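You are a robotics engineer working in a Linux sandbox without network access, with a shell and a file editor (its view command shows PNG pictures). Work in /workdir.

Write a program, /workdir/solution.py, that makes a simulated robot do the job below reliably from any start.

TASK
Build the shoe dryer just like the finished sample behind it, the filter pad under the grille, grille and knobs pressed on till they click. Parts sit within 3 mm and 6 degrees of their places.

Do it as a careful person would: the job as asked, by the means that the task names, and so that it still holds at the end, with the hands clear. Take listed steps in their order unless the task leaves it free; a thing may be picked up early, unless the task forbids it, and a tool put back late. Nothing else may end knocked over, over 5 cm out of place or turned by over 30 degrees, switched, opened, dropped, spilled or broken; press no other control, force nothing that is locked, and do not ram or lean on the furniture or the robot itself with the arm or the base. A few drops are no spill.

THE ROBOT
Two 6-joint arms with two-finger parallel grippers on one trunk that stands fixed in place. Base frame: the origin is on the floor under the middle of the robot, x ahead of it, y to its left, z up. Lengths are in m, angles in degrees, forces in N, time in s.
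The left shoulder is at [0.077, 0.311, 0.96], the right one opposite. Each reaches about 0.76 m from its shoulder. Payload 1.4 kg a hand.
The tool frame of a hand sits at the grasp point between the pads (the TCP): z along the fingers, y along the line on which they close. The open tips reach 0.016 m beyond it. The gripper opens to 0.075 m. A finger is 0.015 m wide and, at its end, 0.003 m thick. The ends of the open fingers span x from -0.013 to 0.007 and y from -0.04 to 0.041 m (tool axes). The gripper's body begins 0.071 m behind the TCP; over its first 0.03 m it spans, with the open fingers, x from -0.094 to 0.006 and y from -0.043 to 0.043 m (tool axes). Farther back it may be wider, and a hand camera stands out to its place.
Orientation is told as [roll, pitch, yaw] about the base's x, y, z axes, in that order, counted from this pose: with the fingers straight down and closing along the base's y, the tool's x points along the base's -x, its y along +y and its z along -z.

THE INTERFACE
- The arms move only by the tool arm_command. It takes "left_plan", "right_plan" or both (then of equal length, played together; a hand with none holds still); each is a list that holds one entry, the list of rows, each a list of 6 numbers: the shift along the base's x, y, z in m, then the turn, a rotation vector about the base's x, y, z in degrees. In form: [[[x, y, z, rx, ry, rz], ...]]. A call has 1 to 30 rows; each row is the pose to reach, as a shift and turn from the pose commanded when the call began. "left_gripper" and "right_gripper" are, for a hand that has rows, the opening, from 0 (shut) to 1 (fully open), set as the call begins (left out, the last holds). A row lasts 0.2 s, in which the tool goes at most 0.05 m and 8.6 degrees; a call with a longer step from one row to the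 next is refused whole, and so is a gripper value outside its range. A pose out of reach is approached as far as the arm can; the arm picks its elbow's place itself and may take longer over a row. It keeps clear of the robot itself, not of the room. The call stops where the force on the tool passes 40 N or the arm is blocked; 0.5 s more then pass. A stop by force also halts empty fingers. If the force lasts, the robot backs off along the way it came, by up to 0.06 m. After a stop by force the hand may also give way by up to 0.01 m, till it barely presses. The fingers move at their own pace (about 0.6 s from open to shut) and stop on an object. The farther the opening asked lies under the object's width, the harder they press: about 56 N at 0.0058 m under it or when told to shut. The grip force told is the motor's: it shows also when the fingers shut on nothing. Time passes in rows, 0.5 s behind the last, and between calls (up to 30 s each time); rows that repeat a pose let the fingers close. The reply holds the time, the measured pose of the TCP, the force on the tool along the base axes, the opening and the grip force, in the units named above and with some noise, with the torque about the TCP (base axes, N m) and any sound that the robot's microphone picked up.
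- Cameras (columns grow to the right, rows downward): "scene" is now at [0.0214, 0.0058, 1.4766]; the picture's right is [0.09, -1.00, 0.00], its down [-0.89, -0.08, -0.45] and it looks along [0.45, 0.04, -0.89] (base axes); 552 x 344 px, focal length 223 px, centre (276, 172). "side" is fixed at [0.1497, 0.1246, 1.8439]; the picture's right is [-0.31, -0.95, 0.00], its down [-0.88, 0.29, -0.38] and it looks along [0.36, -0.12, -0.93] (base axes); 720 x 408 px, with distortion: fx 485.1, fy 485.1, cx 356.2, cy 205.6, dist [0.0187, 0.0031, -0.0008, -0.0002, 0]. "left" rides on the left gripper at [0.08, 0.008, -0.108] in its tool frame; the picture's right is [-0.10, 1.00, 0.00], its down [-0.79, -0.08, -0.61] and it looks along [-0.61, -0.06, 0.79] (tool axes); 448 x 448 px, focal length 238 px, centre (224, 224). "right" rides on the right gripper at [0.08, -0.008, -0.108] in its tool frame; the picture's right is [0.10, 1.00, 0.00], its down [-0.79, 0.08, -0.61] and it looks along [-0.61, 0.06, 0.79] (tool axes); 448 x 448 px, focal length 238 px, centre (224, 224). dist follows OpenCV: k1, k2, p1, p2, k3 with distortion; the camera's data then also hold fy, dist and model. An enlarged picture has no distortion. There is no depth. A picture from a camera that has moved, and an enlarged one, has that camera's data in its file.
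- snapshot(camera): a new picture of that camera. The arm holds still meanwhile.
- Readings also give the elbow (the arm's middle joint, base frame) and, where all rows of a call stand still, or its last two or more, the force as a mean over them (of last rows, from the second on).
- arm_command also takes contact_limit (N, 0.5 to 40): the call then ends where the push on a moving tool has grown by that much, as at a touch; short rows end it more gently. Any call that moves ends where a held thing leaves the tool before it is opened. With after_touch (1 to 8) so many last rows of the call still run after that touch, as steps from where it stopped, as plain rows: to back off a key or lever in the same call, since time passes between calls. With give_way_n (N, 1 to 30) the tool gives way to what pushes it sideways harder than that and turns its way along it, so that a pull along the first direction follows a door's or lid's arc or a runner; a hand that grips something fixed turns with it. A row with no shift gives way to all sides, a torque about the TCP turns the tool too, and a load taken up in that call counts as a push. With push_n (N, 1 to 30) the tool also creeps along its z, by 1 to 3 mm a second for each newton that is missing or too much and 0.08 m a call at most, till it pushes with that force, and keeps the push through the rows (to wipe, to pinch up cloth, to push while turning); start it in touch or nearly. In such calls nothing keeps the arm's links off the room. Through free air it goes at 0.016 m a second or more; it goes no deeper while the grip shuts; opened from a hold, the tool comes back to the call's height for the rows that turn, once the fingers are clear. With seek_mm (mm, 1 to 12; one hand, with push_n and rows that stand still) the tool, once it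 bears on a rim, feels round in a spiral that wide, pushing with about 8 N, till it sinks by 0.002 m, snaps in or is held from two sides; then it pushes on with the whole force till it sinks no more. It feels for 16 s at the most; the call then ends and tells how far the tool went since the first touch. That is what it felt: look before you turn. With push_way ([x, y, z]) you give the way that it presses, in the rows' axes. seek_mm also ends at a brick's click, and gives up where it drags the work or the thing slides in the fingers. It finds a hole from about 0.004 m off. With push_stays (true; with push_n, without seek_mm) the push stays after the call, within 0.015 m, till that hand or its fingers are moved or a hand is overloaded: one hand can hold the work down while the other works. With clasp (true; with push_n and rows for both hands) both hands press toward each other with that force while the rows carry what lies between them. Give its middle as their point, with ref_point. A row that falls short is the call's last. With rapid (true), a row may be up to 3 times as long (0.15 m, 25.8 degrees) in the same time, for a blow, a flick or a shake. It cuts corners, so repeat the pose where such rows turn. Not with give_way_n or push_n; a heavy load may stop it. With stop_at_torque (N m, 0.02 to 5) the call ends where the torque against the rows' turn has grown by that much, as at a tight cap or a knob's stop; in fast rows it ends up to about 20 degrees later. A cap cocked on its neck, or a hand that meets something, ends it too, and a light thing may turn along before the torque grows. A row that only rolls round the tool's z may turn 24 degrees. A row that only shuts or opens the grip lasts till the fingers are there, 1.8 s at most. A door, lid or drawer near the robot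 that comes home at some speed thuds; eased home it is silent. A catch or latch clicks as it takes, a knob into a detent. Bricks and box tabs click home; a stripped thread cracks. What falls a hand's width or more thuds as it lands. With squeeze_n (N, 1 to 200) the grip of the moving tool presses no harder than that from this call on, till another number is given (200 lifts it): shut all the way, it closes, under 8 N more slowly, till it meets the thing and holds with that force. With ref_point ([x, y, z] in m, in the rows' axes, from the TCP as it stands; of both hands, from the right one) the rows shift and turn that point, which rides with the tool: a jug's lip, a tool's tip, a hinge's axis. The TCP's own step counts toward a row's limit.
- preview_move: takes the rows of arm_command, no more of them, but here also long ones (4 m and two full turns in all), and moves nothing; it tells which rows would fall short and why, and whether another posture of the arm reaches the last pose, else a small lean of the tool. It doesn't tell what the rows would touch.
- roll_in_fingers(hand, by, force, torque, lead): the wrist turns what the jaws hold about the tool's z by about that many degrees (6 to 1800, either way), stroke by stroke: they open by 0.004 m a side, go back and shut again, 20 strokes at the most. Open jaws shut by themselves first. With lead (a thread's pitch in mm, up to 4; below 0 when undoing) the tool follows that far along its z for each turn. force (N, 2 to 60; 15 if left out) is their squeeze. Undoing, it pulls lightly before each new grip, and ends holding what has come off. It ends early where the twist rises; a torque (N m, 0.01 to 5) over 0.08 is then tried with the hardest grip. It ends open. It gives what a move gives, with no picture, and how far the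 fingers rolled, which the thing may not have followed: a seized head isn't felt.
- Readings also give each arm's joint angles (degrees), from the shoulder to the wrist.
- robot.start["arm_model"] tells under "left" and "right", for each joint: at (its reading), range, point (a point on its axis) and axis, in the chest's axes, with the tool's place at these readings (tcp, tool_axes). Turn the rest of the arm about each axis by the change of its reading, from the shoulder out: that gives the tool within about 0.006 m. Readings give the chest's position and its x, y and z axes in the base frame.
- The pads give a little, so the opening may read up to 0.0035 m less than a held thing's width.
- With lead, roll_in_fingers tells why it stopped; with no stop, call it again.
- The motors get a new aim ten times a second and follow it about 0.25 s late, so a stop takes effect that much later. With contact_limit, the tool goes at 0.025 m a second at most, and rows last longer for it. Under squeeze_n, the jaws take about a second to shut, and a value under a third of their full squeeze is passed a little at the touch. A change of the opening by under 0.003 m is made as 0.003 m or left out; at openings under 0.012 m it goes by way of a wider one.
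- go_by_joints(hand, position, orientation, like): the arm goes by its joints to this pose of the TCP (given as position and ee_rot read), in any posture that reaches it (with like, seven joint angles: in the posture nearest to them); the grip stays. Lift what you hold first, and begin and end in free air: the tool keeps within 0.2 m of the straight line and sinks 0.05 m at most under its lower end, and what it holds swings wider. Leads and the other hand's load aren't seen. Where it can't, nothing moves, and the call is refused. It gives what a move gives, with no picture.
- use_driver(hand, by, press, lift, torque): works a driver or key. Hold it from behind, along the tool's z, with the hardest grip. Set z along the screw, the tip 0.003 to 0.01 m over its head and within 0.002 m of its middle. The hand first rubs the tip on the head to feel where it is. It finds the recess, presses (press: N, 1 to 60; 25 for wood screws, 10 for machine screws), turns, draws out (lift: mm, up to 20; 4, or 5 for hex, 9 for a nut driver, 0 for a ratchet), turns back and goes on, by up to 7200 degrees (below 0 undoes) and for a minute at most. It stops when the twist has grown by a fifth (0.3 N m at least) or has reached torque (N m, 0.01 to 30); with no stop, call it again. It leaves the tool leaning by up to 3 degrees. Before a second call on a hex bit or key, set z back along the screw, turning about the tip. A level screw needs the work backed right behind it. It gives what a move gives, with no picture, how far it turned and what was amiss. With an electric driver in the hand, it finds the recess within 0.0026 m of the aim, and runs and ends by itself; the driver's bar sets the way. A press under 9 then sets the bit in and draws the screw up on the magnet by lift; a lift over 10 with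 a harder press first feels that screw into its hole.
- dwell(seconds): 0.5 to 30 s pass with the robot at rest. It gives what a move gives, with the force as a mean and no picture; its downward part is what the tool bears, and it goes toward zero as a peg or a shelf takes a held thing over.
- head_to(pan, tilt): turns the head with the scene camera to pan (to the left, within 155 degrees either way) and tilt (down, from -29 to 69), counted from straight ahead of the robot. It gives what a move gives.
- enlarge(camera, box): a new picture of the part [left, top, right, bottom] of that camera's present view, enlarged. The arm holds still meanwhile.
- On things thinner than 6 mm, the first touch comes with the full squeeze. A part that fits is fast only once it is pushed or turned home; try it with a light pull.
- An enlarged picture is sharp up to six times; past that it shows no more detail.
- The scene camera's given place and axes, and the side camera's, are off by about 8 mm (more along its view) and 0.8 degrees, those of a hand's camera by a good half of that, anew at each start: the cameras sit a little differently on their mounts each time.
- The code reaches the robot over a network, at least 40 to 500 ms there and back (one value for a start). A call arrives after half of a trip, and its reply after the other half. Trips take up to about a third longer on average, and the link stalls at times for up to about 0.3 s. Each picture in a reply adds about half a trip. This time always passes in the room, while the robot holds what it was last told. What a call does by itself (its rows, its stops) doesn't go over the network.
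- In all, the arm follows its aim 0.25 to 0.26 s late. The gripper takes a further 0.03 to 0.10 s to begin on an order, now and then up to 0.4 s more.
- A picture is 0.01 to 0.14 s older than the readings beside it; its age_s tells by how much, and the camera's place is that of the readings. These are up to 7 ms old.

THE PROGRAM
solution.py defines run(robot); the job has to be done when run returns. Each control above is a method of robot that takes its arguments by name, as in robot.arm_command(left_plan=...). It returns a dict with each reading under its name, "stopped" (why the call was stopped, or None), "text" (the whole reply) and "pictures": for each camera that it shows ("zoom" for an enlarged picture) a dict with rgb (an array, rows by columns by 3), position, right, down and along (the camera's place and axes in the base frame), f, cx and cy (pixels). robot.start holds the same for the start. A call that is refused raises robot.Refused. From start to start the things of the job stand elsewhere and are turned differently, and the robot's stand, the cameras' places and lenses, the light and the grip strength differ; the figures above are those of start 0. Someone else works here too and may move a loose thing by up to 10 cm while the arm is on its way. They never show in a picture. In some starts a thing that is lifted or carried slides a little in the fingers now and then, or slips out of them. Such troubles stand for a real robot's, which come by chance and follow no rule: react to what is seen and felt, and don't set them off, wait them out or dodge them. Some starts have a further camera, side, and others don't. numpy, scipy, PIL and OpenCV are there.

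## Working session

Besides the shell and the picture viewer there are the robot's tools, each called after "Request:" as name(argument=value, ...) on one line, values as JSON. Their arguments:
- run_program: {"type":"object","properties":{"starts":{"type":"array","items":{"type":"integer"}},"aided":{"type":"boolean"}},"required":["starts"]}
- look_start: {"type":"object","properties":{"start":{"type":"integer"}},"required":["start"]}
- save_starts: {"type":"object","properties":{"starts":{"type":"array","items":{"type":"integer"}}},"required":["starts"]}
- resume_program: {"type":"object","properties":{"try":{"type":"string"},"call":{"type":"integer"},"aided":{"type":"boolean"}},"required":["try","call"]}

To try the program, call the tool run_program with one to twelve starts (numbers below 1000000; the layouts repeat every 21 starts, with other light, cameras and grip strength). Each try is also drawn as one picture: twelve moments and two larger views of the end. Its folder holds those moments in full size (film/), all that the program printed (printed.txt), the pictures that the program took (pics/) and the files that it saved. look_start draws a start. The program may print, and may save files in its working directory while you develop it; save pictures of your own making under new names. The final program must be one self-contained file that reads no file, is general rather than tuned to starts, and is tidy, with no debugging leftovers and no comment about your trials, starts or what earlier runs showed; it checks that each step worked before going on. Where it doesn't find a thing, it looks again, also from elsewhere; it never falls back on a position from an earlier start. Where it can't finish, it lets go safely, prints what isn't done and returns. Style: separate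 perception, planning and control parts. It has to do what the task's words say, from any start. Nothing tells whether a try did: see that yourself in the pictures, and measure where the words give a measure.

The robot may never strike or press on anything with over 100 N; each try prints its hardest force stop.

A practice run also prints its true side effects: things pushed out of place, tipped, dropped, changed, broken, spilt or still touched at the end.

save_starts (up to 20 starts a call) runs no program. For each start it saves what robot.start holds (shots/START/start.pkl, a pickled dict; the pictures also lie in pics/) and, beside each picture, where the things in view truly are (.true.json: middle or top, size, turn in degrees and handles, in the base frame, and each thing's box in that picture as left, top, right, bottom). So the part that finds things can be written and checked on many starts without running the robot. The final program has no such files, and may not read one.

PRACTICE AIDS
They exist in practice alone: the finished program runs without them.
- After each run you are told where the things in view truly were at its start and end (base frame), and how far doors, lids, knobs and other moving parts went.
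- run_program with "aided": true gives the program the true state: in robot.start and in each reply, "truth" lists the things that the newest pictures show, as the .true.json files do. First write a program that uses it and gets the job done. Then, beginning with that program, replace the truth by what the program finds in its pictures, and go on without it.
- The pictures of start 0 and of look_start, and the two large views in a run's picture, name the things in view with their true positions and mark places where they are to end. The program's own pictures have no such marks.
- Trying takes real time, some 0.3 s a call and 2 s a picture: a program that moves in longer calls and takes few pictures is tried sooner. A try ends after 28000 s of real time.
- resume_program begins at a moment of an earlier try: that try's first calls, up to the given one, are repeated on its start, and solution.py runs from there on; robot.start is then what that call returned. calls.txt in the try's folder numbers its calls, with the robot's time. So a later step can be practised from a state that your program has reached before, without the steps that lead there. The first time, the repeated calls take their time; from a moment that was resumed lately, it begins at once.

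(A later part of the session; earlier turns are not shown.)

```bash
cd /workdir && cat src/h_control.py
```

```text
# ======================================================================================================
# Control
# ======================================================================================================


class Setback(Exception):
    """A step didn't work out. The builder looks at the table anew and goes on from there."""


class Arm:
    """Moves one arm to true poses."""

    def __init__(self, link, hand, model):
        self.link, self.hand, self.model = link, hand, model
        self.clicked = False
        self.start_over()

    def start_over(self):
        self.command, self.q = self.link.tool(self.hand), self.link.joints(self.hand)
        self.lags = []   # by how much the joints have stayed behind their commands hereabouts

    @property
    def aim(self):
        return self.model.tool(self.q)

    @property
    def tool(self):
        return self.model.tool(self.link.joints(self.hand))

    @property
    def opening(self):
        return self.link.opening(self.hand)

    @property
    def push(self):
        return self.link.reply[self.hand + "_ft_force"][2]

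    def efforts(self, qs, pace, degrees):
        """How many rows each step between joint angles takes, at a pace and a turn per row.

        A nearly stretched arm swings if its elbow moves fast, though the hand's way is short.
        """
        tools = chain(self.model.side, qs)[-1]
        turns = Rotation.from_matrix(tools[1:, :3, :3] @ tools[:-1, :3, :3].swapaxes(1, 2)).magnitude()
        bending = abs(np.diff(1 / np.maximum(qs[:, 2] - STRAIGHT, 5 * DEG)))
        ways = norm(np.diff(tools[:, :3, 3], axis=0))
        return np.max([ways / pace, turns / (degrees * DEG), bending / (0.025 * degrees)], axis=0) + 1e-9

    def send(self, qs, **options):
        self.q, lag = qs[-1], np.mean(self.lags[-4:], axis=0) if self.lags else 0
        qs = np.vstack([solve(self.model.side, self.command), self.model.within_reach(np.add(qs, lag))])
        counts = np.ceil(self.efforts(qs, 0.042, 7.5)).astype(int)
        qs = np.vstack([np.linspace(a, b, count + 1)[1:] for a, b, count in zip(qs, qs[1:], counts)])
        for poses in np.split(chain(self.model.side, qs)[-1], range(30, len(qs), 30)):
            rows = [(difference(self.command, T) / spread(1000, 1)).tolist() for T in poses]
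            try:
                reply = self.link.call("arm_command", **{self.hand + "_plan": [rows]}, **options)
            except self.link.robot.Refused as refusal:
                raise Setback(f"a move was refused ({refusal})") from refusal
            self.command = poses[-1]
            self.clicked |= bool(re.search(r"heard:.*(snap|click)", reply["text"]))
            if reply["stopped"]:
                self.start_over()
                raise Setback(f"the {self.hand} arm was stopped ({reply['stopped']})")

    def follow(self, path, pace):
        """Goes through joint angles, easing in and out, by at most `pace` a row."""
        path, rows, self.lags = np.vstack([self.q, path]), [], []
        for start, end in zip(path, path[1:]):
            effort = np.r_[0, np.cumsum(self.efforts(np.linspace(start, end, 40), pace, 6.5))]
            steps = np.r_[0.5, np.ones(int(effort[-1])), 0.5, 0.2]
            marks = np.cumsum(steps) / steps.sum() * effort[-1]
            rows.append(start + np.interp(marks, effort, np.linspace(0, 1, 40))[:, None] * (end - start))
        self.send(np.vstack(rows + [path[-1]] * 2))

    def line(self, start, end, pace):
        step = difference(start, end)
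        count = int(max(norm(step[:3]) / pace, norm(step[3:]) / (3 * DEG))) + 1
        return self.model.joints(np.array([moved(start, step * min(k / count, 1)) for k in range(1, count + 2)]))

    def glide(self, T, pace=0.008):
        """Goes to a true pose in a straight line."""
        self.send(self.line(self.aim, T, pace))

    def come_to(self, T, way, tolerance):
        """Comes to a true pose along the direction `way`, till the readings are within a tolerance in x, y and z.

        Sticking joints don't follow small corrections, so each attempt makes the same run-up, and allows for the mean
        lag of the earlier ones. The very first stops short, as the lag isn't known yet.
        """
        goal = self.model.tool(self.model.within_reach(self.model.joints(T)))
        for count in range(6):
            aim = goal if self.lags else shift(*-0.006 * way) @ goal
            start = shift(*-0.018 * way) @ aim
            self.send(np.vstack([self.line(self.aim, start, 0.01), self.line(start, aim, 0.005)]))
            if not is_near(self.link.tool(self.hand), self.command, 0.04, 12):
                raise Setback(f"the {self.hand} arm doesn't follow its command")
            self.lags.append(solve(self.model.side, self.command) - self.link.joints(self.hand))
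            if (abs(difference(self.tool, goal)[:3]) < np.multiply(tolerance, 1 + max(count - 2, 0) / 3)).all():
                return

    def press_till_click(self, sideways):
        """Presses down on what the hand bears on, harder and harder."""
        touching, per_newton = self.q, pressing(self.model.side, self.link.joints(self.hand), sideways)
        for force in range(3, 37, 3):
            if self.clicked or self.push > 33:
                break
            self.send(touching + np.minimum(force + np.arange(-2, 3), force)[:, None] * per_newton)
        self.send(np.linspace(self.q, touching, 6))

    def open(self, width):
        self.send([self.q] * 2, **{self.hand + "_gripper": float(min(width / FULL_OPENING, 1))})

    def shut(self, squeeze):
        self.send([self.q] * 6, squeeze_n=squeeze, **{self.hand + "_gripper": 0.0})


@dataclass
class Load:
    """A part in a hand."""
    arm: Arm
    kind: Kind
    hold: np.ndarray     # its pose in the tool's frame
    width: float
    planned: np.ndarray  # the hold that it was meant to have
    origin: np.ndarray   # the pose from which it was taken

    @property
    def held(self):
        return self.arm.opening > 0.6 * self.width - 0.002

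    def check(self):
        if not self.held:
            raise Setback(f"the {self.kind.name} has left the fingers")


def attempt(step, *arguments):
    """Tells whether a step went through."""
    try:
        step(*arguments)
    except Setback as setback:
        print(f"Setback: {setback}.")
        return False
    return True


class Builder:
    def __init__(self, robot):
        self.link = Link(robot)
        self.eyes = Eyes(self.link)
        self.arms = {hand: Arm(self.link, hand, model) for hand, model in self.eyes.models.items()}
        self.rests = {hand: parked(model) for hand, model in self.eyes.models.items()}
        self.working, self.load = [], None

    @property
    def scene(self):
        return self.eyes.scene

    # ---- getting about

    def obstacles(self, arm):
        other = [thing for hand in SIDES if hand != arm.hand for thing in self.eyes.arm_things(hand)]
        return Obstacles.of(self.scene, more=other)

    def travel(self, arm, q):
        if abs(q - arm.q).max() < 1.5 * DEG:
            return
        load = self.load if self.load and self.load.arm is arm else None
        body = laden(load.kind, load.hold, arm.opening) if load else hand_spheres(arm.opening)
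        peril = (lambda tools: self.scene.peril(tools @ load.hold)) if load else None
        path = route(arm.model, arm.q, q, body, self.obstacles(arm), peril) if self.scene else [arm.q, q]
        if path is None:
            raise Setback("there is no clear way for the arm")
        arm.follow(path[1:], 0.028 if load else 0.038)
        if load:
            load.check()

    def back_off(self, arm):
        if self.load and self.load.arm is arm and self.load.held:
            arm.glide(shift(z=LIFT) @ arm.aim)
        elif abs(self.rests[arm.hand] - arm.q).max() > 1.5 * DEG:
            arm.open(arm.opening + 0.008)
            arm.glide(shift(*-0.045 * approach_of(arm.aim)) @ arm.aim)

    def put_away(self):
        load = self.load
        if load and load.held:
            self.check_hold()
            place = resting_place(self.scene, load.arm.model, load.kind, load.hold, load.width, load.arm.tool)
            self.put_down(load.origin if place is None else place)
        self.load = None
        for hand, arm in self.arms.items():
            self.travel(arm, self.rests[hand])

    def park(self, troubled=False):
        """Gets both hands empty and out of the way, from whatever state they are in."""
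        for _ in range(4):
            for arm in self.arms.values() if troubled else ():
                attempt(self.back_off, arm)
            troubled = not attempt(self.put_away)
            if not troubled:
                return
        raise Setback("the arms can't get clear")

    # ---- getting to know the table

    def prepare(self):
        self.park()
        pan, tilt = self.link.reply["head pan, tilt"]
        for turn in (0, 10, -10, 35, -35, 70, -70):
            if turn:
                self.eyes.aim_head(pan + turn, tilt)
            if self.eyes.discover():
                break
        else:
            raise Setback("the base and its sample aren't in sight")
        for hand, arm in self.arms.items():
            self.rests[hand] = out_of_sight(arm.model, self.scene.work_points, self.eyes.head_pose)
        self.park()
        self.eyes.survey()
        self.park(not attempt(self.look_past_arms))
        for arm in self.arms.values():
            self.park(not attempt(self.calibrate, arm))
            if len(arm.model.sightings) >= 3:
                self.working.append(arm)
        for arm in self.working:
            arm.model.outset = arm.model.errors[9:11] - np.mean([other.model.drift for other in self.working], axis=0)
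        self.park(not attempt(self.look_by_hand))
        self.scene.spots = table_spots(self.scene)

    def calibrate(self, arm):
        views = []
        for q in viewpoints(arm.model, self.scene.base[:3, 3], self.obstacles(arm), 11):
            if len(arm.model.sightings) < 7:
                self.travel(arm, q)
                views.append(self.eyes.calibrate(arm.hand))
        if arm.model.sightings:
            self.eyes.find_fingertips(arm.hand, views)

    def look_past_arms(self):
        """Looks for missing parts where the parked arms hide the table."""
        points, eye = self.scene.work_points, self.eyes.head_pose
        for hand, arm in self.arms.items():
            behind = points[hidden_by_arm(arm.model, arm.q, points, eye)]
            if self.scene.missing() and len(behind):
                self.travel(arm, out_of_sight(arm.model, behind, eye, swings=(95, 40, 0, -30)))
                self.eyes.survey()
                self.travel(arm, self.rests[hand])

    def look_by_hand(self):
        """Looks for missing parts with the hands' cameras."""
        for x, y in itertools.product((0, -0.2, 0.2, -0.4, 0.4), (0.12, -0.1)):
            target = apply(self.scene.base, np.array([[x, y, -0.04]]))[0]
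            for arm in sorted(self.working, key=lambda arm: norm(shoulder_of(arm.model.side)[:3, 3] - target))[:1]:
                for q in viewpoints(arm.model, target, self.obstacles(arm), 2):
                    if self.scene.missing():
                        self.travel(arm, q)
                        self.eyes.search_by_hand(arm.hand)
                self.travel(arm, self.rests[arm.hand])

    def inspect(self, part):
        """Looks at a doubtful part with the head and with a hand."""
        eyes, point = self.eyes, middle_of(part.kind.shape, part.T)
        above = eyes.surroundings(eyes.head, point, part.kind)
        options = lookouts(self.scene.things([part]), [arm.model for arm in self.working], point, above.T[:3, 3],
                           [self.obstacles(arm) for arm in self.working])
        if options:
            number, q = options[(part.unseen + len(self.scene.phantoms)) % min(len(options), 3)]
            self.travel(self.working[number], q)
            eyes.examine(self.working[number].hand, part, above)
        else:
            self.scene.dismiss(part)

    # ---- handling one part

    def confirm(self, arm, part, reach):
        """Updates a part's pose from the hand's camera. Tells whether it was seen."""
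        T = self.eyes.part_on_table(arm.hand, part, reach)
        if T is not None:
            before, part.T = part.T, T
            if not is_near(T, before, 0.012, 20):
                raise Setback(f"the {part.kind.name} stands otherwise than planned")
        return T is not None

    def reach_for(self, arm, move):
        """Brings the open fingers round a part."""
        part, opening = move.part, opening_for(move.width, PICK_GAP)
        arm.open(opening)
        self.travel(arm, arm.model.joints(backed_off(part.kind, part.T, part.T @ move.grasp)))
        if not self.confirm(arm, part, 0.015):
            part.unseen, part.doubtful = part.unseen + 1, True
            if part.unseen < 3:
                raise Setback(f"the {part.kind.name} isn't where it was")

        # With little room beside the fingers, they are lined up just over the part first.
        gap = (opening - move.width) / 2
        tight = gap < 0.005
        over, way = (shift(z=0.013), -np.array(UP)) if tight else (np.eye(4), approach_of(part.T @ move.grasp))
        for count in range(5):
            arm.come_to(over @ part.T @ move.grasp, way, [min(gap / 4, 0.0015)] * 2 + [0.0018])
            self.confirm(arm, part, 0.004)
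            error = difference(arm.tool, over @ part.T @ move.grasp)
            if (abs(error[:3] @ arm.tool[:3, :3]) < np.array([0.003, gap / 2.5, 0.003]) * (1 + count / 5)).all():
                break
        else:
            raise Setback(f"the fingers don't get round the {part.kind.name}")
        if tight:
            arm.glide(inv(over) @ arm.aim, 0.004)

    def pick(self, arm, move):
        part, kind, scene = move.part, move.part.kind, self.scene
        self.reach_for(arm, move)
        hold = squared(inv(arm.tool) @ part.T, move.grasp, move.skewed)
        arm.shut(kind.squeeze)
        if not (0.4 if move.skewed else 0.7) * move.width - 0.002 < arm.opening < move.width + 0.004:
            part.doubtful = True
            arm.open(opening_for(move.width, PICK_GAP))
            raise Setback(f"the {kind.name} isn't in the fingers as planned")
        scene.remove(part)
        self.load = Load(arm, kind, hold, arm.opening, inv(move.grasp), part.T)
        arm.glide(shift(z=LIFT + scene.sunk(part)) @ arm.aim)
        self.check_hold(range(-45, 46, 9) if move.skewed else (0,))

    def check_hold(self, turns=(0,)):
        load = self.load
        load.check()
        hold = self.eyes.hold_of(load.arm.hand, load.kind, load.hold, turns)
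        if hold is not None:
            load.hold = hold

    def has_room(self, place, seating=False):
        """Tells whether the load can be brought to a place, even if it has shifted in the fingers."""
        load = self.load
        if seating and load.kind.drop:
            place = shift(z=0.002) @ place
        costs = placing_costs(self.scene, load.arm.model, load.kind, load.hold, load.width, place[None], seating)
        return is_near(inv(load.hold), inv(load.planned), 0.005, 6) or np.isfinite(costs[0])

    def need_room(self, place, seating=False):
        if not self.has_room(place, seating):
            raise Setback(f"the {self.load.kind.name} has shifted too far in the fingers")

    def put_down(self, place):
        """Stands the load about as at `place`."""
        load, arm, kind = self.load, self.load.arm, self.load.kind
        level = kind.shape.lowest(place)
        self.travel(arm, arm.model.joints(shift(z=LIFT) @ place @ inv(load.hold)))
        self.check_hold()
        as_held = arm.tool @ load.hold
        T = levelled(kind, as_held, level)
        if not (is_near(T, as_held, np.inf, 30) and self.has_room(T)):
            T = shift(z=level - kind.shape.lowest(as_held)) @ as_held
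        arm.come_to(shift(z=0.003) @ T @ inv(load.hold), -np.array(UP), [0.004, 0.004, 0.009])
        arm.glide(shift(z=T[2, 3] - (arm.tool @ load.hold)[2, 3] - 0.006) @ arm.aim, 0.004)
        part = self.release(levelled(kind, arm.tool @ load.hold, self.scene.level), PICK_GAP)
        part.doubtful = not (kind.is_upright(load.origin) and kind.is_upright(as_held))

    def release(self, T, gap):
        load, arm = self.load, self.load.arm
        part = Part(load.kind, T)
        self.scene.parts.append(part)
        self.load = None
        arm.open(opening_for(load.width + 0.001, gap))
        arm.glide(backed_off(load.kind, T, arm.aim))
        return part

    def sight(self, seat, learn=False):
        """The load's pose and the pose that it is to have in the seat."""
        load = self.load
        load.check()
        seen = self.eyes.at_seat(load.arm.hand, seat, hold=load.hold, learn=learn)
        if seen is None:
            raise Setback(f"the {load.kind.name} can't be made out in the fingers")
        T, goal, load.hold = seen
        self.need_room(goal, seating=True)
        return T, goal

    def line_up(self, seat, offset, learn):
        """Brings the load just over its seat's rim, till the cameras find it in line. Returns its height."""
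        arm, kind = self.load.arm, self.load.kind
        over = shift(*offset, kind.entry + 0.004)
        (T, goal), aims = self.sight(seat, learn), []
        for count in range(8):
            error = difference(T, over @ goal)
            error[5] *= not kind.is_round
            aim = moved(T, error) @ inv(T) @ arm.tool

            # The joints' play scatters where the load comes to rest, so aims that nearly agree are averaged.
            aims = [other for other in aims[-2:] if count > 1 and is_near(other, aim, 0.003, 1.5)] + [aim]
            aim = moved(aim, np.mean([difference(aim, other) for other in aims], axis=0))
            if arm.model.slack(arm.model.joints(aim)) < -4 * DEG:
                break
            arm.come_to(aim, -np.array(UP), [0.0005, 0.0005, 0.002])
            T, goal = self.sight(seat)
            off = difference(over @ goal, T)
            in_line = norm(off[:2]) < (0.8 + 0.25 * count) * MM and abs(off[2]) < 0.003
            if in_line and is_near(T, goal, np.inf, 1.5 + 0.3 * count, kind.is_round):
                return T[2, 3] - goal[2, 3]
        raise Setback(f"the {kind.name} can't be lined up with its seat")

    def lower(self, height, count):
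        """Lowers the load into its seat. Tells whether it went home."""
        arm, kind = self.load.arm, self.load.kind
        top, start, way = arm.aim, arm.tool[2, 3], height - kind.drop
        arm.clicked = False
        if kind.drop:
            arm.glide(shift(z=-way - 0.002) @ top, 0.004)
            return start - arm.tool[2, 3] > way - 0.004
        on_rim = max(kind.entry - (0.003 if kind.clicks else 0.007), 0.005)
        for beyond in np.arange(0.008, 0.03 if kind.clicks else 0.06, 0.012):
            stopped = not attempt(arm.glide, shift(z=-way - beyond) @ top, 0.004)
            left = way - (start - arm.tool[2, 3])
            near = left < (on_rim if kind.clicks else 0.0015)
            if near or stopped or (left > on_rim and beyond > 0.015) or arm.push > 16:
                break
        if kind.clicks and near and not stopped:
            attempt(arm.press_till_click, 0.65 + 0.15 * count)
        arm.glide(shift(z=arm.tool[2, 3] - start - 0.005) @ top, 0.015)
        return arm.clicked if kind.clicks else left < 0.0035

    def is_in(self, seat):
        """Looks whether the whole foot of a load that is to fall the rest of its way has entered its seat."""
        load = self.load
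        seen = self.eyes.at_seat(load.arm.hand, seat, hold=load.hold)
        return seen is None or np.sort(apply(seen[0], load.kind.shape.corners)[:, 2])[3] < self.scene.base[2, 3] - MM

    def insert(self, seat, place):
        load, arm, kind = self.load, self.load.arm, self.load.kind
        self.need_room(place, seating=True)
        self.travel(arm, arm.model.joints(shift(z=kind.entry + LIFT - kind.drop) @ place @ inv(load.hold)))

        # A slanting hand pushes forward as it bears on a rim, and the likeliest error is one of depth in its view.
        behind, (x, y) = -1.2 * MM * arm.aim[:2, 2], unit(arm.model.camera(arm.q)[:2, 2]) * 1.4 * MM
        for count, offset in enumerate([(0, 0), (-x, -y), (x, y), (-x, -y), (-y, x), (y, -x)]):
            height = self.line_up(seat, behind + offset, learn=count == 0)
            hover = arm.aim
            if self.lower(height, count) and (not kind.drop or self.is_in(seat)):
                break
            arm.glide(shift(z=0.015) @ hover)
        else:
            raise Setback(f"the {kind.name} doesn't go home")
        part = self.release(self.scene.home(seat, arm.tool @ load.hold), RELEASE_GAP)
        seen = self.eyes.at_seat(arm.hand, seat, part=part)
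        if seen is None and not kind.clicks:
            self.scene.remove(part)
            raise Setback(f"the {kind.name} isn't seen in its seat")
        if not (kind.clicks or is_seated(kind, *seen[:2])):
            part.T, part.doubtful = seen[0], True
            raise Setback(f"the {kind.name} doesn't sit right")
        seat.part = part

    def carry_out(self, move):
        self.pick(self.working[move.arm], move)
        if move.seat:
            self.insert(move.seat, move.place)
        else:
            kind = move.part.kind
            place = levelled(kind, move.place @ move.grasp @ self.load.hold, kind.shape.lowest(move.place))
            self.need_room(place)
            self.put_down(place)

    # ---- the whole job

    def build(self):
        self.prepare()
        scene, idle = self.scene, 0
        for _ in range(MOST_MOVES):
            if not scene.open_seats or not self.working or idle == 4:
                return
            for part in [part for part in scene.loose if part.doubtful]:
                self.park(not attempt(self.inspect, part))
            move, missing = next_move(scene, [arm.model for arm in self.working]), len(scene.missing())
            idle = 0 if move else idle + 1
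            if idle == 3:
                scene.phantoms.clear()
            if move and not attempt(self.carry_out, move):
                scene.failures.append((move.part.kind, move.part.T @ move.grasp, move.place @ move.grasp))
                self.park(troubled=True)
            self.park()
            self.eyes.survey()
            if len(scene.missing()) > (missing if move else 0):
                self.park(not (attempt(self.look_past_arms) and attempt(self.look_by_hand)))

    def finish(self, troubled):
        """Lets go of what is still held, takes the hands away and tells what isn't done."""
        if not attempt(self.park, troubled) and self.load:
            attempt(self.load.arm.open, self.load.width + 2 * PICK_GAP)
        if not self.scene:
            print("Not done: nothing is assembled.")
        elif self.scene.open_seats:
            print("Not done: " + ", ".join(seat.kind.name for seat in self.scene.open_seats) + ".")
        else:
            print("The shoe dryer is built.")


def run(robot):
    builder, built = Builder(robot), False
    try:
        built = attempt(builder.build)
    except Exception as problem:   # whatever has gone wrong, the hands have to be got clear
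        print(f"Stopping: {problem!r}.")
    builder.finish(troubled=not built)
```

```bash
cd /workdir && cat src/b_models.py src/b_scene.py
```

```text
# ======================================================================================================
# Models: the parts, the dryer base and the robot
# ======================================================================================================


SHARP, SMOOTH, RIDGE, LINE, DARK, VENT = range(6)


def hull_edges(hull):
    """The ends of a convex hull's edges, each with the normals of its two faces."""
    normals = hull.equations[:, :3]
    for a, (corners, neighbours) in enumerate(zip(hull.simplices, hull.neighbors)):
        for k, b in enumerate(neighbours):
            if b > a and normals[a] @ normals[b] < 0.99999:
                yield hull.points[np.delete(corners, k)], normals[[a, b]]


class Shape:
    """Convex solids and markings (given in mm), kept as the edges that a camera can see of them.

    The edges of `sharp` solids show as outlines and as creases, those of `smooth` solids only as outlines, and those
    of `ridges` only as creases. `lines`, `dark` patches and rows of `vents` are (polygon, face normal) pairs.
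    `pits` holds the (width, depth, x, y) of holes in the plane z = 0.
    """

    def __init__(self, sharp=(), smooth=(), ridges=(), lines=(), dark=(), vents=(), pits=()):
        edges, self.solids, self.planes, self.pits = [], [], [], np.reshape(pits, (-1, 4)) * MM
        for role, bodies in ((SHARP, sharp), (SMOOTH, smooth), (RIDGE, ridges)):
            for hull in (ConvexHull(points * MM) for points in bodies):
                edges += [(ends, pair, role if pair[0] @ pair[1] < 0.8 else SMOOTH) for ends, pair in hull_edges(hull)]
                if role != RIDGE:
                    self.solids.append(hull.points[hull.vertices])
                    self.planes.append(hull.equations[np.unique(hull.equations.round(4), axis=0, return_index=True)[1]])
        for role, markings in ((LINE, lines), (DARK, dark), (VENT, vents)):
            for polygon, normal in markings:
                sense = 1 if np.cross(polygon[1] - polygon[0], polygon[2] - polygon[1]) @ normal > 0 else -1
                corners = polygon[::sense] * MM
                edges += [(ends, [normal, normal], role) for ends in zip(corners, np.roll(corners, -1, axis=0))]
        self.ends, self.normals, self.roles = map(np.array, zip(*edges))
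        self.points = np.vstack(self.solids)
        self.low, self.high = self.points.min(0), self.points.max(0)
        self.middle = (self.low + self.high) / 2
        self.radius = norm(self.points - self.middle).max()

    def lowest(self, T):
        return apply(T, self.points)[..., 2].min(-1)

    def encloses(self, points, depth):
        """Which points lie deeper than that in its solids, and not in one of its pits."""
        inside = np.any([(points @ planes[:, :3].T + planes[:, 3]).max(1) < -depth for planes in self.planes], axis=0)
        in_pit = (abs(points[:, None, :2] - self.pits[:, 2:]) < self.pits[:, :2] / 2 + depth).all(2).any(1)
        return inside & ~(in_pit & (points[:, 2] > -SOCKET_DEPTH * MM - depth))

    @cached_property
    def corners(self):
        return np.array(list(itertools.product(*zip(self.low, self.high))))

    @cached_property
    def skin(self):
        """Points about 1 cm apart on the boxes round its solids."""
        points = []
        for solid in self.solids:
            low, high = solid.min(0), solid.max(0)
            marks = [np.linspace(a, b, 2 + int((b - a) / 0.016)) for a, b in zip(low, high)]
            grid = np.array(list(itertools.product(*marks)))
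            points.append(grid[((grid == low) | (grid == high)).sum(1) >= 2])
        return np.vstack(points)


UP = (0, 0, 1)
FULL_OPENING = 0.075
PINCH = 0.009        # how far beyond the TCP the fingers hold a part
SPIGOT = 14          # height of a duct's narrow top, which a nozzle's collar slips over
BASE_HEIGHT = 50
SOCKET_DEPTH = 20

# The base's frame lies in the middle of its top: x to the right and y to the back, seen from the front.
DUCT_SOCKETS = [(x, 30.2) for x in (-93, -31, 31, 93)]
WELL, SLOT = (-70, -31.7), (0, -31.7)
PINS = [(48, -31.7), (98, -31.7)]
OPENINGS = [(38.6, 30.6, *p) for p in DUCT_SOCKETS] + [(67.1, 39.1, *WELL), (22.8, 34.9, *SLOT)]
HOUSING = cuboid(249.8, 123.7, -46, 0)
BASE = Shape(sharp=[HOUSING], smooth=[cylinder(2.85, 0, 12, *p, sides=12) for p in PINS],
             dark=[(rect(w, d, 0.5, x, y), UP) for w, d, x, y in OPENINGS], pits=np.array(OPENINGS) - [4, 4, 0, 0])
SAMPLE = Shape(sharp=[HOUSING], dark=[(rect(72, 44, 6, *WELL), UP)]
               + [(rect(3.2, 27, -61.9, 51.3 + 7 * i, -23.5)[:, [0, 2, 1]], (0, -1, 0)) for i in range(9)])


def duct_shape(height):
    body = np.vstack([rect(29.2, 21.2, 0), cuboid(31.85, 23.9, 2.8, height - SPIGOT)])
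    return Shape(sharp=[body, cuboid(26, 18, height - SPIGOT, height)], dark=[(rect(23, 15, height), UP)])


def shoe_shape():
    profile = [(9.8, 17), (-9.7, 17), (-31, 31.5), (-31, 38.5), (-28, 42.7), (5.7, 42.7), (9.8, 37.7)]
    return Shape(sharp=[cuboid(34, 26, 0, 16)], smooth=[rounded(prism(profile, 28, 0), 3)],
                 vents=[(rect(20, 2.4, 46, 0, 6 * i - 23), UP) for i in range(5)])


def mitten_shape():
    half = [(14.4, 18.3), (17.9, 35.8), (15.1, 50.2), (9.6, 55)]
    head = rounded(prism(half + [(-x, z) for x, z in half], 15.8, 1), 3)
    vents = [(rect(2.4, 23.2, side * 11.2, 6 * i - 9, 37.5)[:, [0, 2, 1]], (0, side, 0))
             for side in (-1, 1) for i in range(4)]
    return Shape(sharp=[cuboid(34, 26, 0, 15.8)], smooth=[head], vents=vents)


def block_shape(w, d, h, r):
    inset = r * (1 - np.sqrt(0.5))
    return Shape(smooth=[rounded(cuboid(w - 2 * r, d - 2 * r, r, h - r), r)],
                 ridges=[cuboid(w - 2 * inset, d - 2 * inset, inset, h - inset)])


def grille_shape():
    return Shape(sharp=[cuboid(72, 43.8, 0, 11.8)], lines=[(rect(58.2, 29.8, 11.8), UP)])


@dataclass(eq=False)
class Kind:
    """A kind of part. Its frame lies in the middle of its foot, z upward."""
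    name: str
    shape: Shape
    colour: str
    grips: list            # (closing axis, width in mm, pinch point in mm, cost)
    turns: int = 2         # it looks the same after a full turn divided by this
    flips: bool = False    # it looks the same upside down
    entry: float = 0       # how far it slides in or on before it is seated
    drop: float = 0        # how much of that way it falls, since the fingers can't follow
    squeeze: float = 200
    clicks: bool = False
    faces: tuple = ()      # what tells top (1) from bottom (-1): (side, light spots, dark spots, head start)

    @property
    def is_round(self):
        return self.turns > 2

    @property
    def flip(self):
        return shift(z=self.shape.high[2]) @ rot(0, np.pi)

    @cached_property
    def twins(self):
        """Poses in its own frame in which it looks the same."""
        turns = rot(2, np.arange(self.turns) * 2 * np.pi / self.turns)
        return np.concatenate([turns, turns @ self.flip]) if self.flips else turns

    def uprightness(self, T):
        return (T @ self.twins)[:, 2, 2].max()

    def is_upright(self, T):
        return self.uprightness(T) > np.cos(10 * DEG)

    def rest_like(self, T):
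        """The way of resting that is nearest to the pose T."""
        rests = np.concatenate([rest @ self.twins for rest in self.rests])
        return rests[(rests[:, 2, :3] @ T[2, :3]).argmax()]

    def tools(self, skews, tilts, pinch=PINCH):
        """Tool poses on it, in its own frame, with its width between the fingers and the cost of each."""
        tilts, grips = rot(1, np.pi + np.array(tilts) * DEG) @ shift(z=-pinch), {}
        for (axis, width, point, cost), twin, side, skew in itertools.product(self.grips, self.twins, (0, 180), skews):
            hand = twin @ shift(*np.array(point) * MM) @ rot(2, (side + skew + 90 * (axis == "x")) * DEG)
            ahead, aside, _ = apply(inv(hand), self.shape.skin).T
            span = 2 * abs(aside[ahead < 0.02]).max() if skew else width * MM
            if not skew or span < FULL_OPENING - 0.008:
                grips[tuple(hand[:3, [1, 3]].ravel().round(4) + 0.0)] = hand @ tilts, span, cost + abs(skew) / 20
        tools, widths, costs = zip(*grips.values())
        costs = np.repeat(costs, len(tilts)) + (pinch - PINCH) / 0.003
        return np.concatenate(tools), np.repeat(widths, len(tilts)), costs

    @cached_property
    def grasps(self):
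        return self.tools([0], range(0, 360, 5))

    @cached_property
    def far_grasps(self):
        """Grasps that are askew or shallow: only good for fetching it from where no other reaches."""
        skews = [0] if self.is_round else [-42, -30, -16, 0, 16, 30, 42]
        sets = [self.tools(skews, range(-70, -15, 3)), self.tools(skews, range(-68, -44), PINCH + 0.005)]
        return tuple(map(np.concatenate, zip(*sets)))

    def stances(self, ups, apart):
        """Its poses on a level top, middle over the origin, with each direction up that isn't like an earlier one."""
        chosen, poses = np.empty((0, 3)), []
        for up in ups:
            if (self.twins[:, :3, :3] @ up @ chosen.T).max(initial=-1) < np.cos(apart * DEG):
                chosen, T = np.vstack([chosen, up]), twist(np.r_[0, 0, 0, turn_between(up, UP)])
                poses.append(shift(*-(T[:2, :3] @ self.shape.middle), -self.shape.lowest(T)) @ T)
        return poses

    @cached_property
    def rests(self):
        """The ways in which it can lie on a level top and not tip over at a touch, upright first."""
        centre = np.mean([solid.mean(0) for solid in self.shape.solids], axis=0)
        faces = -ConvexHull(self.shape.points).equations[:, :3]
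        ups = np.vstack([faces, directions(20000)])
        heights = ((centre - self.shape.points) @ ups.T).max(0)
        steady = [ups[k] for k in np.argsort(heights[:len(faces)])
                  if heights[ups @ ups[k] > np.cos(14 * DEG)].min() > heights[k] - 1e-6]
        return self.stances([UP, *steady], 21)

    @cached_property
    def leans(self):
        """The ways in which it can lean on other things."""
        return self.stances(directions(400), 14)


def across(x, y, z, cost=0.0):
    return [("x", x, (0, 0, z), cost), ("y", y, (0, 0, z), cost)]


def duct(name, height, best):
    grips = across(32, 24, best) + across(32, 24, height - 21, 0.25) + across(32, 24, height - 7, 0.9)
    return Kind(name, duct_shape(height), "grey", grips, entry=0.02)


def knob(name, colour):
    shape = Shape(sharp=[cylinder(13.6, 0, 18)], dark=[(circle(4, 0), (0, 0, -1))])
    grips = [("x", 27.6, (0, 0, 12.5), 0), ("x", 27.6, (0, 0, 5.5), 1)]
    faces = (1, circle(8, 18), circle(8, 18), 0.25), (-1, circle(8, 0), circle(1.8, 0), 0)
    return Kind(name, shape, colour, grips, turns=24, entry=0.011, clicks=True, faces=faces)


def slats(side, z):
    """The grille's slats lie just under its top, and so deep inside when it is seen from below."""
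    spots = np.array([(x, y, z) for x in range(-16, 17, 8) for y in range(-6, 7, 3)])
    return side, spots, np.vstack([spots + [2.6, 0, 0], spots - [2.6, 0, 0]]), 0


DUCTS = LONG_DUCT, SHORT_DUCT = duct("long duct", 134, 86), duct("short duct", 94, 58)
SHOE = Kind("shoe nozzle", shoe_shape(), "orange",
            [("x", 34, (0, -3, 31), 0), ("y", 47, (0, -10.5, 36), 0.1), ("x", 34, (0, -25, 38), 0.8),
             ("x", 34, (0, 5, 38), 0.8), ("y", 47, (9, -10.5, 37), 0.9), ("y", 47, (-9, -10.5, 37), 0.9),
             ("x", 34, (0, -14, 28), 1.2)], turns=1, entry=0.014)
SHOE_REVERSED = shift(y=-0.022) @ rot(2, np.pi)   # from above, it looks nearly the same like this
MITTEN = Kind("mitten nozzle", mitten_shape(), "teal",
              [*across(42, 22, 36), ("x", 39, (0, 0, 47), 0.8), ("y", 22, (0, 0, 51), 0.6),
               ("y", 22, (12, 0, 46), 0.8)], entry=0.014)
PAD = Kind("filter pad", block_shape(60, 31.9, 18.1, 2.5), "yellow", across(60, 32, 16) + [("y", 32, (18, 0, 16), 1.2)],
           flips=True, entry=0.02, drop=0.014, squeeze=8)
CEDAR = Kind("cedar block", block_shape(16, 27.9, 45, 1.6), "brown",
             across(16, 28, 35) + across(16, 28, 42, 0.7) + [("x", 16, (0, 7, 41), 0.9), ("y", 28, (5, 0, 36), 1)],
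             flips=True, entry=0.02)
GRILLE = Kind("filter grille", grille_shape(), "grey",
              [("y", 44, (0, 0, 11), 0), ("x", 72, (0, 0, 11), 1.2), ("y", 44, (22, 0, 11), 1.6),
               ("y", 44, (22, 0, 1), 1.6)], entry=0.002, clicks=True, faces=(slats(1, 11.2), slats(-1, 8.8)))
HEAT_KNOB, TIMER_KNOB = knob("heat knob", "red"), knob("timer knob", "blue")
DRYER_BASE = Kind("dryer base", BASE, "white", [], turns=1)
SAMPLE_BASE = Kind("sample's base", SAMPLE, "white", [], turns=1)

# Boxes of hue (degrees), saturation and value, in pictures that are balanced on the white base.
COLOURS = {
    "grey": [((-180, 180), (0, 0.17), (0, 0.6)), ((190, 290), (0, 0.45), (0, 0.72)),
             ((-180, 180), (0, 0.4), (0, 0.15))],
    "orange": [((14, 34), (0.62, 1), (0.2, 1)), ((25, 44), (0.55, 1), (0.88, 1))],
    "teal": [((172, 202), (0.35, 1), (0.04, 1)), ((172, 202), (0.18, 1), (0.8, 1))],
    "yellow": [((44, 68), (0.4, 1), (0.2, 1))],
    "brown": [((6, 23), (0.42, 1), (0.05, 0.9))],
    "red": [((-20, 7), (0.45, 1), (0.08, 1)), ((-20, 5), (0.2, 1), (0.8, 1))],
    "blue": [((207, 245), (0.4, 1), (0.1, 1)), ((207, 245), (0.2, 1), (0.8, 1))],
    "white": [((-180, 180), (0, 0.17), (0.45, 1))],
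}
# The hands' cameras also see the parts in deep shade and, at a flat angle, with glare.
SHADE_AND_GLARE = {
    "orange": [((4, 22), (0.75, 1), (0, 0.7))],
    "teal": [((162, 202), (0.35, 1), (0, 0.4))],
    "yellow": [((37, 68), (0.55, 1), (0, 0.7)), ((44, 68), (0.14, 1), (0.55, 1))],
    "brown": [((2, 23), (0.55, 1), (0, 0.4))],
    "red": [((-22, 9), (0.55, 1), (0, 0.4)), ((-30, 0), (0.1, 1), (0.7, 1))],
    "blue": [((207, 250), (0.5, 1), (0, 0.4)), ((207, 245), (0.2, 1), (0.7, 1))],
}
HAND_COLOURS = {name: boxes + SHADE_AND_GLARE.get(name, []) for name, boxes in COLOURS.items()}


@dataclass(eq=False)
class Part:
    kind: Kind
    T: np.ndarray
    doubtful: bool = False   # it has to be looked at closely before it is planned with
    unseen: int = 0          # how often a hand's camera has failed to see it


@dataclass(eq=False)
class Seat:
    kind: Kind
    place: np.ndarray      # in the base's frame
    under: "Seat" = None   # the seat that has to be filled first
    part: Part = None

    @property
    def ready(self):
        return self.part is None and (self.under is None or self.under.part is not None)


def is_seated(kind, T, goal):
    """A part can't lie under its seat: where it seems to, it has been placed too far along the line of sight."""
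    above = T[2, 3] - goal[2, 3]
    return above < 0.0027 and is_near(T, goal, 0.004 + min(max(-above, 0), 0.004), 6, kind.is_round)


def is_over(base, point, margin=0.0):
    return (abs(apply(inv(base), point[None])[0, :2]) < BASE.high[:2] + margin).all()


TABLE = Shape(sharp=[cuboid(3000, 3000, -BASE_HEIGHT - 100, -BASE_HEIGHT)])
PLINTH = Shape(sharp=[cuboid(282, 156, -BASE_HEIGHT - 70, -BASE_HEIGHT)])
FINISHED = Shape(sharp=[cuboid(250, 124, -BASE_HEIGHT, 20), cuboid(230, 50, 20, 150, y=20)])
WORK_AREA = rect(1.16, 0.48, -BASE_HEIGHT * MM)   # in the base's frame


@dataclass
class Scene:
    """What is known of the table."""
    base: np.ndarray
    sample: list = field(default_factory=list)   # (shape, pose) pairs
    seats: list = field(default_factory=list)
    parts: list = field(default_factory=list)    # all that are not in a hand
    spots: list = field(default_factory=list)    # places on the table that are known to bear a part
    phantoms: list = field(default_factory=list)   # (shape, pose) of what was taken for a part and wasn't one
    failures: list = field(default_factory=list)   # of each failed move: the kind, and the tool's poses at both ends

    @property
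    def level(self):
        return self.base[2, 3] - BASE_HEIGHT * MM

    @property
    def loose(self):
        return [part for part in self.parts if all(seat.part is not part for seat in self.seats)]

    @property
    def open_seats(self):
        return [seat for seat in self.seats if seat.part is None]

    @property
    def work_points(self):
        x, y = np.mgrid[-0.5:0.51:0.025, -0.2:0.21:0.025].reshape(2, -1)
        return apply(self.base, np.c_[x, y, np.full(len(x), -0.04)])

    def failed(self, kind):
        return sum(other is kind for other, *_ in self.failures)

    def peril(self, T):
        """How bad it is for a part to fall from each pose: from high up it bounces far, perhaps off the table."""
        x, y, z = np.moveaxis((inv(self.base) @ T)[..., :3, 3], -1, 0)
        height, (half_width, half_depth, _) = np.maximum(z + BASE_HEIGHT * MM, 0), WORK_AREA.max(0)
        inside = np.minimum(half_width - abs(x), half_depth + y).clip(0) - 0.03
        return 8 * height + 20 * np.exp(-inside / (0.02 + 0.6 * height))

    def home(self, seat, T):
        """The pose of a part in its seat that is turned most like T."""
        return most_like(T, self.base @ seat.place @ seat.kind.twins)

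    def sunk(self, part):
        """How far a part reaches into the base."""
        lowest = min(apply(part.T, part.kind.shape.points), key=lambda point: point[2])
        return max(self.base[2, 3] - lowest[2], 0) * is_over(self.base, lowest)

    def remove(self, part):
        self.parts.remove(part)
        for seat in self.seats:
            if seat.part is part:
                seat.part = None

    def dismiss(self, part):
        """Takes note that there is no such part."""
        self.remove(part)
        self.phantoms.append((part.kind.shape, part.T))

    def missing(self):
        """The kinds of the parts that are needed and whose whereabouts aren't known."""
        return list((Counter(seat.kind for seat in self.seats) - Counter(part.kind for part in self.parts)).elements())

    def things(self, without=()):
        parts = [(part.kind.shape, part.T) for part in self.parts if part not in without]
        return [(BASE, self.base), *parts, *self.sample]
```

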